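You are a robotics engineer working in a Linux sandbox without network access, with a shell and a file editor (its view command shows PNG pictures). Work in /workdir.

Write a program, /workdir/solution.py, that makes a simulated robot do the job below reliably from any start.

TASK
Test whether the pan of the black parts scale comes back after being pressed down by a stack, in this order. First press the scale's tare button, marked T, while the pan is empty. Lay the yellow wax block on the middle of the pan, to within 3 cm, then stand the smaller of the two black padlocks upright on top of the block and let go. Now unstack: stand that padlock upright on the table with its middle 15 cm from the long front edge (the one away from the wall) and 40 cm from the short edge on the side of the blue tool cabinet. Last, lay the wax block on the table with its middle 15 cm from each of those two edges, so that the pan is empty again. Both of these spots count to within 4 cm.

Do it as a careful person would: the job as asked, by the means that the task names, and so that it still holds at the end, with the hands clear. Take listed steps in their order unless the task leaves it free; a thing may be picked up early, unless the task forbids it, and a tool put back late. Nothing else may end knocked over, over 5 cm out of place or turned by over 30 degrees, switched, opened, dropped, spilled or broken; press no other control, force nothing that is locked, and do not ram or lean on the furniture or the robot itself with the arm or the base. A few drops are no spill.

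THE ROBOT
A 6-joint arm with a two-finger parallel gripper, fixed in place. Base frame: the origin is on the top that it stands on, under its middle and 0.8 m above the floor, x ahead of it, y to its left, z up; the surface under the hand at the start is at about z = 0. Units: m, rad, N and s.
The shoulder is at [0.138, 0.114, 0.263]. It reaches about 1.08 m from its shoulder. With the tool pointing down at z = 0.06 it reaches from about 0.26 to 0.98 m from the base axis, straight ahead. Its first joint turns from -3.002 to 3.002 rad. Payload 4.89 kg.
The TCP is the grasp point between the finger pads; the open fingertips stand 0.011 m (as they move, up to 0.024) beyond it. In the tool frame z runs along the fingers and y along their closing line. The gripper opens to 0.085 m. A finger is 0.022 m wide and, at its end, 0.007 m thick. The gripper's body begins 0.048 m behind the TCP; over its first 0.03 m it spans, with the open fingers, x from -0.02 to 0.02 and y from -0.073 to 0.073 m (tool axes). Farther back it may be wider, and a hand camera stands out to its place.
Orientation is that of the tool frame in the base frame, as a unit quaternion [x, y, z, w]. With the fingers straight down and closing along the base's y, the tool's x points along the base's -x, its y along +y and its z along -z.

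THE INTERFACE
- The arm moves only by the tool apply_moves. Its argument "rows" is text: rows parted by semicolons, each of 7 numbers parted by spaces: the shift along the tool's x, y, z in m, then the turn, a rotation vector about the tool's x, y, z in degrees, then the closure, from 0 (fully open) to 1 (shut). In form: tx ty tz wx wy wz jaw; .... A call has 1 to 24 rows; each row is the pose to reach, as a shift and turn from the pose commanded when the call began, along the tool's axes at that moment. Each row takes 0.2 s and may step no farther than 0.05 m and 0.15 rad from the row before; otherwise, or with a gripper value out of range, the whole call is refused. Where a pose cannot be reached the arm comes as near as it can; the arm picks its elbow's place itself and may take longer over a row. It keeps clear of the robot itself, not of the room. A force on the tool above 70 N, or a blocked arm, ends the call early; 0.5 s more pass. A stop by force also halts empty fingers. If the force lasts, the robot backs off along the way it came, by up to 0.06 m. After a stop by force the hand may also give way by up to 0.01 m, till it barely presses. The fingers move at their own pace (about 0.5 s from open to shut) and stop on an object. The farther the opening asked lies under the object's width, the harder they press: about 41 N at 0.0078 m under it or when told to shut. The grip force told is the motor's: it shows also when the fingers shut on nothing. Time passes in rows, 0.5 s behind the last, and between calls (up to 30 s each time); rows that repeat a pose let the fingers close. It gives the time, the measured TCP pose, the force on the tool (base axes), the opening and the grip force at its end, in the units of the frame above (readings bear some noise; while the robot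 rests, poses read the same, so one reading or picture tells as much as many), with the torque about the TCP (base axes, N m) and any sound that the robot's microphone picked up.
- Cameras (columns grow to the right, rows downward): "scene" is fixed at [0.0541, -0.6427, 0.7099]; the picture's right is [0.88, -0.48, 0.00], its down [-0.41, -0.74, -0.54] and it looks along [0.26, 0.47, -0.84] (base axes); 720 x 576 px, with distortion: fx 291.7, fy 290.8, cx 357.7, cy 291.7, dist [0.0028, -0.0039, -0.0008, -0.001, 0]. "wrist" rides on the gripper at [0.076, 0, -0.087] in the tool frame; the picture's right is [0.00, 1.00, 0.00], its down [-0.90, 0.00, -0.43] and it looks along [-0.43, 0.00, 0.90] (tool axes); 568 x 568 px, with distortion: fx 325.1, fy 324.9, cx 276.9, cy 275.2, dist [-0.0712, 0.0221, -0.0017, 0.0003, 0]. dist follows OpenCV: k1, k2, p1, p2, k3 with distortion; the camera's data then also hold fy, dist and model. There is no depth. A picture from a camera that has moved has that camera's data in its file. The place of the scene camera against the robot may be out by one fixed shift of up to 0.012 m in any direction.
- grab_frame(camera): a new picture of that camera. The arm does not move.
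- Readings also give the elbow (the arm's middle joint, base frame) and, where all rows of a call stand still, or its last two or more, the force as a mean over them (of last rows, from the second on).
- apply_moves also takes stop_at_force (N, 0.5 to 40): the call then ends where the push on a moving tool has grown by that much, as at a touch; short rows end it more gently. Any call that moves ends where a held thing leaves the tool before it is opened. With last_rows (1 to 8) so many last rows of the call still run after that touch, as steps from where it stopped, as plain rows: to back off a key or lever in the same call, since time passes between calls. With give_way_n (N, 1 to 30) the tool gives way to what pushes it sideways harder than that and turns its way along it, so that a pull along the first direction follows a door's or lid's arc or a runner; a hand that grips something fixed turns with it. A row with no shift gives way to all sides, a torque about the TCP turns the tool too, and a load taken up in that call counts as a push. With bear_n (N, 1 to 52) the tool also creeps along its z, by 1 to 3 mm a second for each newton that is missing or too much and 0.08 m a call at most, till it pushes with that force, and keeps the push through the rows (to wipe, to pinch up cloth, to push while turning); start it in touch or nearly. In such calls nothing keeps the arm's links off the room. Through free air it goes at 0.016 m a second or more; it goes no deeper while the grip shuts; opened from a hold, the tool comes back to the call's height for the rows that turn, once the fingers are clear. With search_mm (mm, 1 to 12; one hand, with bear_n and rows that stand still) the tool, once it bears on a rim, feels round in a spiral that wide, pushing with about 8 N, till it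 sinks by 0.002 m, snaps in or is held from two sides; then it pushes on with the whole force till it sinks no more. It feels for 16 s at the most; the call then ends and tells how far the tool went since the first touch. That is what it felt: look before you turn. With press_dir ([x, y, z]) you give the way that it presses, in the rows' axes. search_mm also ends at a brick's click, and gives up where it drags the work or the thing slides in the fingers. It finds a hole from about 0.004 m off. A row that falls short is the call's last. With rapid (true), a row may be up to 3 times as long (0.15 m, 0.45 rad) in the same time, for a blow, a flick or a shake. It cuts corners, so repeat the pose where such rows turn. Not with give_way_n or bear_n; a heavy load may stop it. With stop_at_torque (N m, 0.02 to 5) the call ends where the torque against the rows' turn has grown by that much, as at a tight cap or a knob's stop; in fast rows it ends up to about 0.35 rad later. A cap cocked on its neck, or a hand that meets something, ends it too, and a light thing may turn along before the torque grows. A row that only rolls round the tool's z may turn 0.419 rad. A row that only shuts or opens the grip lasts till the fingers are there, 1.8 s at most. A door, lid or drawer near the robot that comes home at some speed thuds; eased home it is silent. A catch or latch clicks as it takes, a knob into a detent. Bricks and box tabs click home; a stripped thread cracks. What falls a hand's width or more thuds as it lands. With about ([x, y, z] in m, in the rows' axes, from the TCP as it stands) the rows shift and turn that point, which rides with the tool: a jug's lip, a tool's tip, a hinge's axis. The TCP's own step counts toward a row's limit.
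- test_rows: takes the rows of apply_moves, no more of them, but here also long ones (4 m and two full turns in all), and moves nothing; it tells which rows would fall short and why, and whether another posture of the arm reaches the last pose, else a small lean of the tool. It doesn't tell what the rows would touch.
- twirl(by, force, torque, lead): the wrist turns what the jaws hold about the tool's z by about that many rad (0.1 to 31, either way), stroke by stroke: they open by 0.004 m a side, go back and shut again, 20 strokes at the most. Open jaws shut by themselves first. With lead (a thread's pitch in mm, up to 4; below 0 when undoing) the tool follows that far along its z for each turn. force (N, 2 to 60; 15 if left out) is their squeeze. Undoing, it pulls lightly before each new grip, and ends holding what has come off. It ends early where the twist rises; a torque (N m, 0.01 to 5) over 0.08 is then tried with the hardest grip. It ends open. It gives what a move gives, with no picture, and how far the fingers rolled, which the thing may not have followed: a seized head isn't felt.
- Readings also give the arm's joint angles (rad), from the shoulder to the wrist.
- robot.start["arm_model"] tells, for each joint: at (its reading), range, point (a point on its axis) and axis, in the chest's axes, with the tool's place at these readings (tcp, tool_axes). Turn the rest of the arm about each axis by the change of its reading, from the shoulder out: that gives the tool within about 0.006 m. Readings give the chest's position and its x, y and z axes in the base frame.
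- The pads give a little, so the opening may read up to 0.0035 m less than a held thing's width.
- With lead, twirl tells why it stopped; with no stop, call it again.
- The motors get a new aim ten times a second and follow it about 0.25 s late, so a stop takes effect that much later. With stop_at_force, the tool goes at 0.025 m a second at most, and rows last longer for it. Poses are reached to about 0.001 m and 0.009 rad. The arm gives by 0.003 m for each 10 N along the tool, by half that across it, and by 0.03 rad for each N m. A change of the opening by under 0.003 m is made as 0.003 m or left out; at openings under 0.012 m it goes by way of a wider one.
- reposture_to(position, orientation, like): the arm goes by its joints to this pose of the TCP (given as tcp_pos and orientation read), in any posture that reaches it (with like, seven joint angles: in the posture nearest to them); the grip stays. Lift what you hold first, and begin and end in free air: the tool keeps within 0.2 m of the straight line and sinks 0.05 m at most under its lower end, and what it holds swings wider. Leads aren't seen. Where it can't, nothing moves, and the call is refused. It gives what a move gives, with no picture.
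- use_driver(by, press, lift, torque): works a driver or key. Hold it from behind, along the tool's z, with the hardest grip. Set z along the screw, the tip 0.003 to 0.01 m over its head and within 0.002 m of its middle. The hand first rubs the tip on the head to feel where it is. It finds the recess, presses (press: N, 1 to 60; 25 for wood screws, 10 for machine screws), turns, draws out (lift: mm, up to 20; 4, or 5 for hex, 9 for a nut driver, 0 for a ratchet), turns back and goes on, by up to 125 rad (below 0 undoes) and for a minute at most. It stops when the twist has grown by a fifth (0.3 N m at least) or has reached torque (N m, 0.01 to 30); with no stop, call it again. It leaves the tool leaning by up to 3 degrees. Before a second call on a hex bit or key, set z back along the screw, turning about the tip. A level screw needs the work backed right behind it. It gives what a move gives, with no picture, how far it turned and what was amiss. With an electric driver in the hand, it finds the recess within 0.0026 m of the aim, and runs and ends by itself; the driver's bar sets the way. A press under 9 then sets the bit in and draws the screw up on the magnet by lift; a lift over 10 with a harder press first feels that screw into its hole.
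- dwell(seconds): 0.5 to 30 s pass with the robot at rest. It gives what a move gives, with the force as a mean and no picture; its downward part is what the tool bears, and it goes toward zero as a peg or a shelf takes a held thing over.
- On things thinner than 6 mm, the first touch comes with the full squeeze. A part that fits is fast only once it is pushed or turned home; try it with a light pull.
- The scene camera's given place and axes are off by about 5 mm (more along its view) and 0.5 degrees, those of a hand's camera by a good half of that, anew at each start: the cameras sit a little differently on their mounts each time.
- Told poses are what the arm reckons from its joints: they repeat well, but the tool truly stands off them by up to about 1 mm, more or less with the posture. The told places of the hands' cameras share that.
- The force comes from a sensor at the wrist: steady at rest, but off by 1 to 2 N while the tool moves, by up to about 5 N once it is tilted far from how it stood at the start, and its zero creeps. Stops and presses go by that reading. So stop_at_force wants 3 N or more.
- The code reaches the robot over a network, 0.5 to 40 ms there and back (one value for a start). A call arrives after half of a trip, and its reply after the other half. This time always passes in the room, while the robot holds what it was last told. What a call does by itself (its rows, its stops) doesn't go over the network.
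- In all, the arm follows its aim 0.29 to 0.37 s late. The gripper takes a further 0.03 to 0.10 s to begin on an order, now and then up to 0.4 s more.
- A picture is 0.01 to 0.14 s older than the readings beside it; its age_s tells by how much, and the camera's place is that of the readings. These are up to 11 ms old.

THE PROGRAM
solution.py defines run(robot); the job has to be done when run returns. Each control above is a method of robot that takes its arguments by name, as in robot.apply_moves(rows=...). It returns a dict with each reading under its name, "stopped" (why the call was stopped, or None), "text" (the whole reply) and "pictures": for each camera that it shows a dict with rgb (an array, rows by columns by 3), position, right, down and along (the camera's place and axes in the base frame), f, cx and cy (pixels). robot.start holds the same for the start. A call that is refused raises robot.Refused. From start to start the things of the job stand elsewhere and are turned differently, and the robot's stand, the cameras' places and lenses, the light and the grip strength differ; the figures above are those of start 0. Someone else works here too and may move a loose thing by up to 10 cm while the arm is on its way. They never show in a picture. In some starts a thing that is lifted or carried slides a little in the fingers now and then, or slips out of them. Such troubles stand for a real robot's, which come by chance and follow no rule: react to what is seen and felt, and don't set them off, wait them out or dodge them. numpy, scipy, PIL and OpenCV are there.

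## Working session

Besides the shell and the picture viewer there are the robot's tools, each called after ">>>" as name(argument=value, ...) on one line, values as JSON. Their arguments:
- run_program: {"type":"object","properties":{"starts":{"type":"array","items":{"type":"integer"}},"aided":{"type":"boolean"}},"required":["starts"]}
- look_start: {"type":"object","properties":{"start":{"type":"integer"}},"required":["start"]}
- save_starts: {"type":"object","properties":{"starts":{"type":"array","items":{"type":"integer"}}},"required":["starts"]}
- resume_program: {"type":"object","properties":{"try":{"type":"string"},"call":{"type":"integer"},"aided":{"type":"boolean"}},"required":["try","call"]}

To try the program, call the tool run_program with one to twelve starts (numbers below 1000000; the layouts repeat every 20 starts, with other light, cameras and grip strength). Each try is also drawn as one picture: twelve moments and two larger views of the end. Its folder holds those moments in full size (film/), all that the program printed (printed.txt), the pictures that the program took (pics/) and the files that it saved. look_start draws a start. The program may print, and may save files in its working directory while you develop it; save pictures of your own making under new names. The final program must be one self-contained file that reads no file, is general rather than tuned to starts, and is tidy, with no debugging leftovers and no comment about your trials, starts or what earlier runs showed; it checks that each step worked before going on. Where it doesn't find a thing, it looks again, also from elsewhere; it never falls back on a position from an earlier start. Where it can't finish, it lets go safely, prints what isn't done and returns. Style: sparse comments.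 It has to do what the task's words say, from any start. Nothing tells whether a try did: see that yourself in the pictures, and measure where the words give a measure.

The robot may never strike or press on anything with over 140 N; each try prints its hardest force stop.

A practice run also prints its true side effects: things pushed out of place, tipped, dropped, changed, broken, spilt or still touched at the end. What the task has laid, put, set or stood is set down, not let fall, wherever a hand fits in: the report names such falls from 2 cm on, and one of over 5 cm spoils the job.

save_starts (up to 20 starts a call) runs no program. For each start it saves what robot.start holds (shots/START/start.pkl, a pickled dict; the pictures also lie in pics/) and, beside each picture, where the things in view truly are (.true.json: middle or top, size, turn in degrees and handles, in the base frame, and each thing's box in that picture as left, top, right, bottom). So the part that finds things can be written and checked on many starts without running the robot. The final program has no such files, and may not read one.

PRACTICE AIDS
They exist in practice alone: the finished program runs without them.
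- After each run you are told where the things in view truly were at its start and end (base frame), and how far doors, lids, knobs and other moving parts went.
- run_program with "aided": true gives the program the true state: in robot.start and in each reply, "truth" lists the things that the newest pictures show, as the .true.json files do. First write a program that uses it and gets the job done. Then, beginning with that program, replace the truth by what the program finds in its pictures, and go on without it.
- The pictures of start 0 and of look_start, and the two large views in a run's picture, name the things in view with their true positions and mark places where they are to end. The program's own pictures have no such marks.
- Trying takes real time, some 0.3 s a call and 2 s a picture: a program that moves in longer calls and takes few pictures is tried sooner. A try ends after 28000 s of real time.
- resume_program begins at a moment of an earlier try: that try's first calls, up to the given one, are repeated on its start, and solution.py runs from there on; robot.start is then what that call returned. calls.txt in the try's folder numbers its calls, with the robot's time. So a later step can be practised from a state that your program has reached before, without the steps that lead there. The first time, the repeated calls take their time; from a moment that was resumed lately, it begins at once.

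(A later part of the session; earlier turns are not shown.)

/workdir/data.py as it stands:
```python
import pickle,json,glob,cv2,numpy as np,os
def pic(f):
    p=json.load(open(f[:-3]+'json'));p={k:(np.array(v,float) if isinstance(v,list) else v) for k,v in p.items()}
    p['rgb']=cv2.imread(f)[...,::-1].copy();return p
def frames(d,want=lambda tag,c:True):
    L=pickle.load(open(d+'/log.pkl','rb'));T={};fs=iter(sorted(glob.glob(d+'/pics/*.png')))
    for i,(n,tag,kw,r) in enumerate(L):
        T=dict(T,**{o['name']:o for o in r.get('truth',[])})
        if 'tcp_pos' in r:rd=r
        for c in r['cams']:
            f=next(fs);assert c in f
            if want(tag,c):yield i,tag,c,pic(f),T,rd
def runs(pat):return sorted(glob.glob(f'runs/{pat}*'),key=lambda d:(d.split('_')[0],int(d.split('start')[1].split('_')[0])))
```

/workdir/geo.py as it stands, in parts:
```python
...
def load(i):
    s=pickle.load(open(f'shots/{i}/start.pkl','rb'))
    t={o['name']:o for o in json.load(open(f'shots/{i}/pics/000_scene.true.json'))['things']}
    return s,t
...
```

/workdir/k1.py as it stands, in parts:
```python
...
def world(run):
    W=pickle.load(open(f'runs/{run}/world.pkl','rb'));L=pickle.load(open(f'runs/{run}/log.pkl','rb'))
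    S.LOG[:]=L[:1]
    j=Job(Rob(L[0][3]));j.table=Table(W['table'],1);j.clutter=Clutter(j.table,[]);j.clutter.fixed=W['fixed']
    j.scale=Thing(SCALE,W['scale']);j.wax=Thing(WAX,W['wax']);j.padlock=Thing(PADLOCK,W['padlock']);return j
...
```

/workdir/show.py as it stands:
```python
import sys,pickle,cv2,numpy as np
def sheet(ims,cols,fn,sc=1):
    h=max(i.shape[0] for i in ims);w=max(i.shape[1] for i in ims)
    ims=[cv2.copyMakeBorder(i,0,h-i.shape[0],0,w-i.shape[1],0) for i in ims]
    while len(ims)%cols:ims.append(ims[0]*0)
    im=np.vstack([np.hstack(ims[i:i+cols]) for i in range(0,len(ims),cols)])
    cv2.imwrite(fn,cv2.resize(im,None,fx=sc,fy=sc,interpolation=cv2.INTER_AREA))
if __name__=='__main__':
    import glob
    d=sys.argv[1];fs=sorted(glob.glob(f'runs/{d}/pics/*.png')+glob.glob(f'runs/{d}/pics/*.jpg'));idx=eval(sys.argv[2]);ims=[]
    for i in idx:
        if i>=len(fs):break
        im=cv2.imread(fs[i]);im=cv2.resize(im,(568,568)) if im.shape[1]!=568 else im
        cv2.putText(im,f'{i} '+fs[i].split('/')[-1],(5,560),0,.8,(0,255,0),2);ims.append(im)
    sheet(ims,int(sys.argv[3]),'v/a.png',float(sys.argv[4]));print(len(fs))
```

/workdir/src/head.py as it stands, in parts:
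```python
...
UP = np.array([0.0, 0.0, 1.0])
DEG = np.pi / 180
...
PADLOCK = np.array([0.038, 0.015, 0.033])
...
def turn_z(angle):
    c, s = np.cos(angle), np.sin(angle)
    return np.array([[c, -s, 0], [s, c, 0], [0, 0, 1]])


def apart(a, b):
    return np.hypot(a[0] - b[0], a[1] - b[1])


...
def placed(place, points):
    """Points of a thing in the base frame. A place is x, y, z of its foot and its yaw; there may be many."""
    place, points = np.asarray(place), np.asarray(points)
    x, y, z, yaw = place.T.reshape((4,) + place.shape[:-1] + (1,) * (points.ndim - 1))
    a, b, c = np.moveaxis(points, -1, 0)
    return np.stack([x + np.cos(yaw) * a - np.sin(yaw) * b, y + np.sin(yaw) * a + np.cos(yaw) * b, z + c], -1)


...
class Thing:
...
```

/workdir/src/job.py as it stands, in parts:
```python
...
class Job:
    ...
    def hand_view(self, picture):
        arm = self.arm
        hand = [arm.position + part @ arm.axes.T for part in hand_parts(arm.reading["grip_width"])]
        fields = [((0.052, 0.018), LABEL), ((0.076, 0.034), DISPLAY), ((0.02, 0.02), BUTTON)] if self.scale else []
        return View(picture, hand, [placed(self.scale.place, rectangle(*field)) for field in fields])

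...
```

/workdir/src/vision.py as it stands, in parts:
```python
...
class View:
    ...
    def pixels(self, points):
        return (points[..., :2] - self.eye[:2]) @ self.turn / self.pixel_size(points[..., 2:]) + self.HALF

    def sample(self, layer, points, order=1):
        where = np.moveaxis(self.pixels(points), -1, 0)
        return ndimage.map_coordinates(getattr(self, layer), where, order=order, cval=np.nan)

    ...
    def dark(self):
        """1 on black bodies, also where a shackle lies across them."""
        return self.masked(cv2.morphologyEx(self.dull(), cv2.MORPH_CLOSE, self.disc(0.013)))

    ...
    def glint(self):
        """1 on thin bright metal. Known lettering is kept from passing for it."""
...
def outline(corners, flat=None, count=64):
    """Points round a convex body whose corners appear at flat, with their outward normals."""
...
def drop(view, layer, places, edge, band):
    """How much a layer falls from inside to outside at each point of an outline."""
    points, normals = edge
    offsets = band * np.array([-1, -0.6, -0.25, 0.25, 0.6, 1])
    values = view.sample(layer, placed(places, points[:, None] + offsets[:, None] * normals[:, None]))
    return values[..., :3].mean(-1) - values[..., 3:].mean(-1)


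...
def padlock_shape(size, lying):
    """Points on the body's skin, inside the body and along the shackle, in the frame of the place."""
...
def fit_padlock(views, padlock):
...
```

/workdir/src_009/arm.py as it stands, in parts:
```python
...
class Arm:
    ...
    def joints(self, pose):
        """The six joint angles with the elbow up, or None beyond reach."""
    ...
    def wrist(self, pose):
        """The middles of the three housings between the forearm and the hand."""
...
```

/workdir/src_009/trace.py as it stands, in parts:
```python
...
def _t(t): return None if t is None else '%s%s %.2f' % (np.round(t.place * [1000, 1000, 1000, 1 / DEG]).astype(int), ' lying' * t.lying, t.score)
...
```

View /workdir/v/a.png

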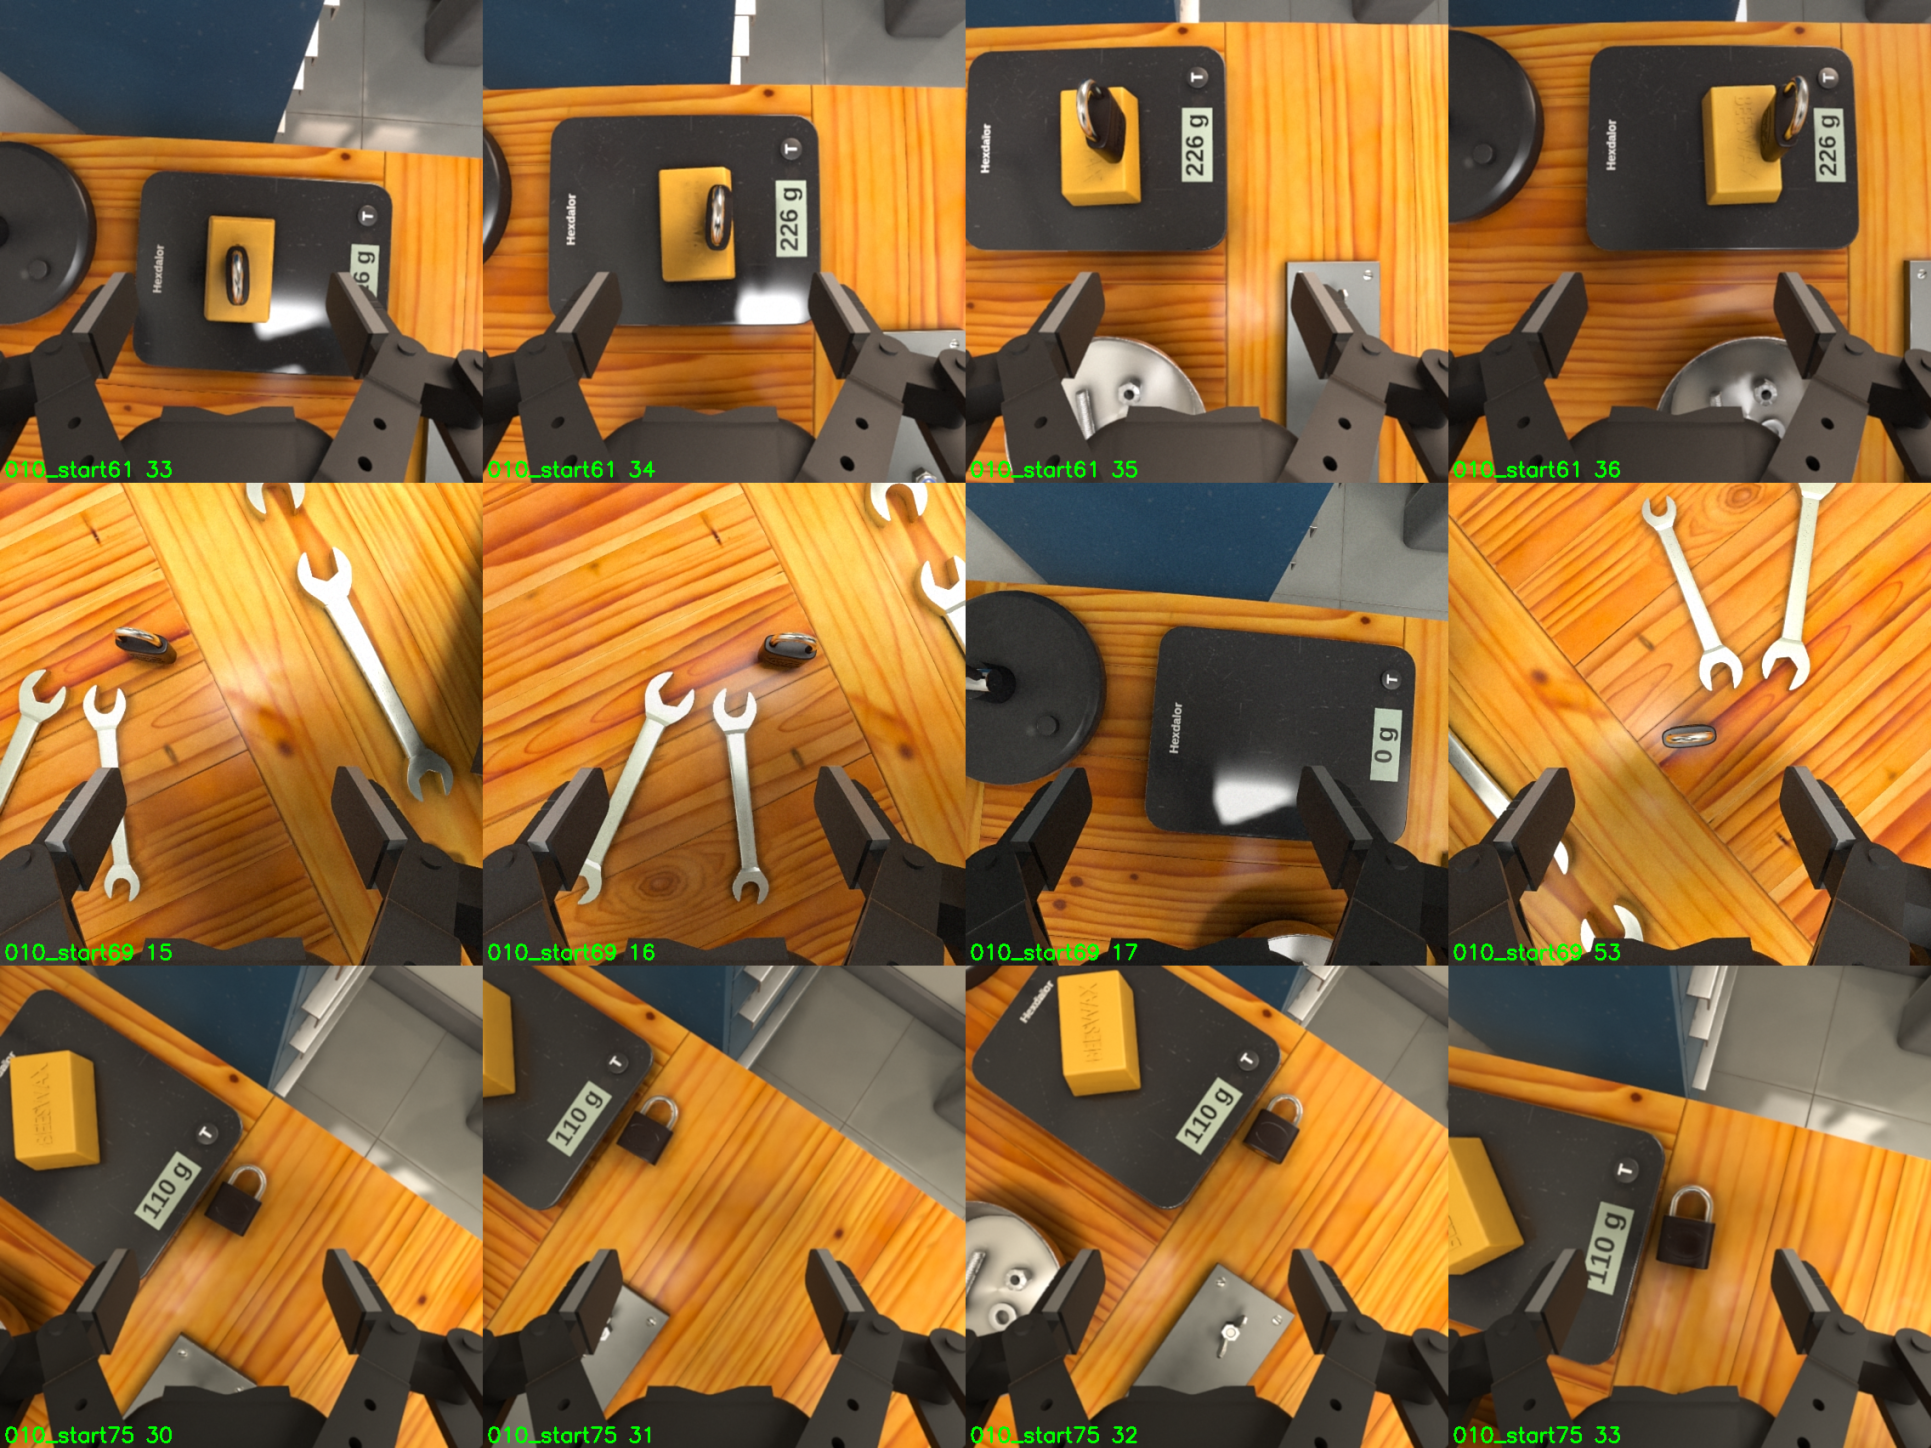

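```bash
cd /workdir; sed -i "s|fs=iter(sorted(glob.glob(d+'/pics/\*.png')))|fs=iter(sorted(glob.glob(d+'/pics/*.png'),key=lambda f:(int(f.split('/')[-1].split('_')[0]),f)))|" data.py
cat > e11.py <<'EOF'
import sys
from k1 import *
from data import frames
from show import sheet
ims=[]
for run,want in eval(sys.argv[1]):
  j=world(run);V=[]
  for k,(i,tag,c,p,T,rd) in enumerate(frames('runs/'+run)):
    if k>max(want):break
    if not any(w-2<=k<=w for w in want): continue
    j.arm.reading=rd;V=V[-2:]+[j.hand_view(p)]
    if k in want:
        t=T['small padlock'];f=fit_padlock(V,Thing(PADLOCK,np.r_[t['centre'][:2],t['foot_top_z'][0],t['yaw']*DEG]))
        skin,core,sh=padlock_shape(PADLOCK,False);print(run,k,S._t(f),t['centre'],t['yaw'])
        for v in V:
            e=outline(skin,v.pixels(placed(f.place,skin))@turn_z(f.place[3]-v.yaw)[:2,:2],40)
            print('   glint %.2f dark %.2f odark %.2f odim %.2f ocold %.2f level %d'%(np.nanmean(v.sample('glint',placed(f.place,sh))),np.nanmean(v.sample('dark',placed(f.place,core))),np.nanmean(drop(v,'dark',f.place,e,.003)),np.nanmean(np.tanh(drop(v,'dim',f.place,e,.003)/.5)),np.nanmean(drop(v,'cold',f.place,e,.003)),v.wood_level))
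            c0=v.pixels(f.centre+.01*UP).astype(int)-45;sl=np.s_[c0[0]:c0[0]+90,c0[1]:c0[1]+90]
            for im in (v.image[sl][...,::-1],np.dstack([np.nan_to_num(v.dark[sl])*255]*3),np.dstack([np.nan_to_num(v.glint[sl])*255]*3)):
                im=cv2.resize(im.astype(np.uint8),None,fx=2.3,fy=2.3)
                for P,col in ((e[0],(0,255,0)),(sh,(0,0,255))):
                    for q in (v.pixels(placed(f.place,P))-c0+.5)*2.3: cv2.circle(im,(int(q[1]),int(q[0])),1,col,-1)
                ims.append(im)
sheet(ims,9,'v/a.png')
EOF
grep inspect_padlock runs/010_start69/trace.txt | grep -E "\[ ?(3[67][0-9] 11|9[12][0-9] -[23]|4[34][0-9] -[34])" | cut -c1-80; python e11.py "[('010_start69',[16,55]),('010_start70',[17])]"
```

```text
 30 p16 t50 inspect_padlock: [376 117   0  12] 0.72 -> False
110 p55 t178 inspect_padlock: [369 116   0   2] 0.76 -> False
196 p98 t312 inspect_padlock: [370 116   0   0] 0.76 -> False
242 p115 t390 inspect_padlock: [376 117   0  12] 0.75 -> False
250 p119 t400 inspect_padlock: [376 117   0  12] 0.72 -> False
347 p167 t554 inspect_padlock: [370 116   0  -2] 0.75 -> False
375 p177 t604 inspect_padlock: [ 928 -297   46  120] 0.68 -> True
382 p181 t610 inspect_padlock: [ 928 -296   46  115] 0.80 -> True
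398 p185 t638 inspect_padlock: [ 445 -395    0   96] 0.60 -> False
406 p189 t648 inspect_padlock: [ 445 -396    0   93] 0.59 -> False
527 p249 t834 inspect_padlock: [ 438 -395    0   96] 0.72 -> False
559 p261 t890 inspect_padlock: [ 444 -396    0   98] 0.61 -> False
567 p265 t901 inspect_padlock: [ 444 -395    0   98] 0.60 -> False
684 p323 t1091 inspect_padlock: [ 438 -395    0   96] 0.72 -> False
010_start69 16 [ 377  117    0 -167] 0.72 [0.373, 0.116, 0.017] -170.0
   glint 0.48 dark 1.00 odark 0.86 odim 0.39 ocold 0.60 level 254
   glint 0.18 dark 0.92 odark 0.46 odim 0.51 ocold 0.06 level 253
   glint 0.08 dark 1.00 odark 0.50 odim 0.61 ocold 0.19 level 247
010_start69 55 [ 370  116    0 -179] 0.76 [0.373, 0.116, 0.017] -170.0
   glint 0.37 dark 1.00 odark 0.52 odim 0.20 ocold 0.31 level 254
   glint 0.36 dark 0.90 odark 0.38 odim 0.36 ocold 0.05 level 238
   glint 0.47 dark 0.92 odark 0.34 odim 0.47 ocold 0.11 level 243
010_start70 17 [ 374  113    0 -167] 0.85 [0.373, 0.116, 0.017] -170.0
   glint 0.77 dark 0.98 odark 0.30 odim 0.36 ocold 0.26 level 224
   glint 0.61 dark 1.00 odark 0.45 odim 0.46 ocold 0.18 level 235
   glint nan dark nan odark nan odim nan ocold nan level 249/workdir/e11.py:17: RuntimeWarning: Mean of empty slice
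  print('   glint %.2f dark %.2f odark %.2f odim %.2f ocold %.2f level %d'%(np.nanmean(v.sample('glint',placed(f.place,sh))),np.nanmean(v.sample('dark',placed(f.place,core))),np.nanmean(drop(v,'dark',f.place,e,.003)),np.nanmean(np.tanh(drop(v,'dim',f.place,e,.003)/.5)),np.nanmean(drop(v,'cold',f.place,e,.003)),v.wood_level))
```

View /workdir/v/a.png

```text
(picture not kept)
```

```bash
cd /workdir; cat > e12.py <<'EOF'
import sys
from k1 import *
from data import frames,runs
from scipy.optimize import least_squares
def remounted(picture, error):
    axes = np.array([picture["right"], picture["down"], picture["along"]])
    right, down, along = Rotation.from_rotvec(error[3:]).as_matrix() @ axes
    return dict(picture, position=picture["position"] + error[:3] @ axes, right=right, down=down, along=along)
def on_table(picture, rays):
    rays = rays @ [picture["right"], picture["down"], picture["along"]]
    return (picture["position"] - rays * picture["position"][2] / rays[:, 2:])[:, :2]
def landmarks(picture):
    image = np.ascontiguousarray(picture["rgb"], np.uint8)
    wood = cv2.erode((image[..., 0] > 1.6 * image[..., 2] + 20).astype(np.uint8), np.ones((15, 15), np.uint8))
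    spots, looks = cv2.SIFT_create(900, contrastThreshold=0.01).detectAndCompute(image[..., 1], wood)
    lens = np.array([[picture["f"], 0, picture["cx"]], [0, picture.get("fy", picture["f"]), picture["cy"]], [0, 0, 1]])
    rays = cv2.undistortPoints(np.array([[spot.pt] for spot in spots]), lens, np.array(picture.get("dist", np.zeros(5))))
    return np.c_[rays[:, 0], np.ones(len(rays))], looks
def mount_error(pictures):
    pairs = []
    for (a, rays_a, looks_a), (b, rays_b, looks_b) in itertools.combinations([(p, *landmarks(p)) for p in pictures], 2):
        i, j = np.array([(m.queryIdx, m.trainIdx) for m in cv2.BFMatcher(crossCheck=True).match(looks_a, looks_b)]).T
        near = np.linalg.norm(on_table(a, rays_a[i]) - on_table(b, rays_b[j]), axis=1) < 0.035
        pairs.append((a, rays_a[i[near]], b, rays_b[j[near]]))
    def misfit(error):
        gaps = [on_table(remounted(a, error), rays_a) - on_table(remounted(b, error), rays_b) for a, rays_a, b, rays_b in pairs]
        return np.r_[np.concatenate(gaps).ravel(), 0.1 * error]
    error = np.zeros(6)
    for tolerance in (0.005, 0.0007):
        fit = least_squares(misfit, error, loss="cauchy", f_scale=tolerance, x_scale=0.003)
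        error = fit.x
    return error, len(fit.fun)//2, np.median(abs(fit.fun))
if __name__=='__main__':
  for d in runs('010'):
    j=world(d[5:]);F=list(itertools.islice(frames(d),18));W=[f for f in F if f[2]=='wrist']
    t=time.time();e,n,r=mount_error([f[3] for f in W]);t=time.time()-t
    e2,n2,r2=mount_error([f[3] for f in W[:4]])
    out=''
    k=int([l for l in open(d+'/trace.txt') if 'inspect_padlock: [' in l][0].split()[1][1:]);F=list(itertools.islice(frames(d),k+1))
    T=F[k][4]['small padlock'];tp=np.r_[T['centre'][:2],0,T['yaw']*DEG]
    for err in (e*0,e2,e):
        V=[]
        for f in F[k-2:]:
            j.arm.reading=f[5];V.append(j.hand_view(remounted(f[3],err)))
        p=fit_padlock(V,Thing(PADLOCK,tp));out+=' %s %.2f'%(np.round((p.place-tp)[:2]*1000).astype(int),p.score)
    print(d[-2:],np.round(e*1000,1),n,'%.2f'%(r*1000),np.round((e2-e)*1000).astype(int),n2,out)
EOF
python e12.py
```

```text
61 [ 1.9  2.2 -1.1 -0.1  3.1  0.2] 2739 0.70 [42  4  0  1  1  0] 260  [3 1] 1.07 [0 0] 0.00 [1 2] 1.06
63 [-2.2  0.  -4.7 -4.1  0.5  0.7] 1863 1.07 [ 2  3  0  6 -4  2] 117  [-1 -1] 1.05 [-3  2] 1.03 [ 2 -1] 1.07
64 [-1.9  0.5 -4.9 -1.8 -7.1  1.3] 2651 0.49 [-22   2   0   0   1   0] 262  [2 0] 1.10 [-20   0] 0.69 [1 0] 1.12
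65 [ 0.   0.4 -5.8 -2.9 -3.9 -2.8] 2525 0.68 [-26   0   0   3  -1   0] 259  [0 1] 1.07 [0 0] 0.00 [-1  1] 1.14
67 [ 0.5 -0.2 -7.1  4.1  1.1  8. ] 2213 0.44 [ 2  1  0 -1  1  0] 229  [ 2 -2] 1.06 [ 0 -2] 1.12 [ 2 -2] 1.13
69 [ 2.8  0.  10.3 -2.4 -3.1 -3.6] 1639 0.97 [-3  4  0  0  2  0] 113  [4 1] 0.72 [2 3] 1.05 [ 0 -1] 1.05
70 [-0.6 -0.   2.4 -0.2  1.1 -0.5] 2219 0.61 [ 1  0 -1  0 -1 -1] 180  [ 1 -2] 1.01 [ 1 -2] 1.06 [ 2 -1] 1.06
71 [ 0.4  1.3 -0.8 -3.1  2.  -2. ] 2704 0.42 [0 1 1 1 0 0] 270  [ 0 -1] 1.19 [ 0 -2] 1.19 [ 0 -1] 1.19
73 [ 1.1  1.2  1.3 -4.6 -0.5 -2.4] 2520 0.61 [4 0 0 2 1 0] 149  [3 1] 0.98 [-2  0] 1.04 [1 1] 1.03
75 [ 2.4 -3.2 -3.2  4.   0.1 -2.7] 2921 0.38 [-3  0  0 -1  0  0] 300  [3 1] 1.01 [ 4 -1] 1.01 [ 1 -3] 1.03
76 [-1.2  1.8  3.2 -4.1 -1.1  0.1] 2177 0.57 [0 0 0 0 1 0] 187  [ 0 -1] 1.02 [0 2] 1.12 [1 2] 1.13
77 [ 1.4 -0.7 -2.1 -5.2  3.9  3.8] 2395 0.63 [-2  2  1 -1  1  0] 255  [-1  2] 1.08 [0 2] 1.11 [-1  0] 1.11
```

```bash
cd /workdir; cp -r src src_010; python - <<'EOF'
from k1 import *
from data import runs
for d in runs('010')[:6]:
    j=world(d[5:]);L=pickle.load(open(d+'/log.pkl','rb'));m=[];
    for i,(n,_,kw,r) in enumerate(L):
        if n=='apply_moves':
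            j.arm.reading=rd;rows=np.array([[float(x) for x in a.split()] for a in kw['rows'].split(';')]);v=[]
            for row in rows:
                A=j.arm.axes@Rotation.from_rotvec(row[3:6],degrees=True).as_matrix();h,l,t=Rotation.from_matrix(A*[1,-1,-1]).as_euler('ZXY')
                p=np.r_[j.arm.position+j.arm.axes@row[:3],h,-t,l]
                if j.arm.joints(p) is None: continue
                v.append((round(min(apart(w,j.arm.hub) for w in j.arm.wrist(p)),3),round(j.arm.joints(p)[2],2),round(apart(p,j.arm.hub),3)))
            if 'out of reach' in r['text']: print('  short',i,[tuple(map(float,x)) for x in v[10:14]],r['text'].split('out of reach')[1][:110])
            else: m+=v
        if 'tcp_pos' in r: rd=r
    print(d,tuple(map(float,min(m))))
EOF
```

```text
  short 1040 [] , approached as far as the arm can: row 4 (row 4: the arm would meet the robot's body; short by 0.004 m and 0.
  short 1100 [(0.113, 2.74, 0.206), (0.102, 2.77, 0.207), (0.099, 2.78, 0.216), (0.105, 2.77, 0.231)] , approached as far as the arm can: row 13 (row 13: the arm would meet the robot's body; short by 0.033 m and 
  short 1102 [] , approached as far as the arm can: row 1 (row 1: the arm would meet the robot's body; short by 0.008 m and 0.
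runs/010_start61 (0.048, 2.62, 0.297)
runs/010_start63 (0.184, 2.57, 0.269)
runs/010_start64 (0.188, 2.57, 0.285)
runs/010_start65 (0.188, 2.57, 0.284)
runs/010_start67 (0.193, 2.56, 0.306)
runs/010_start69 (0.061, 2.59, 0.297)
```

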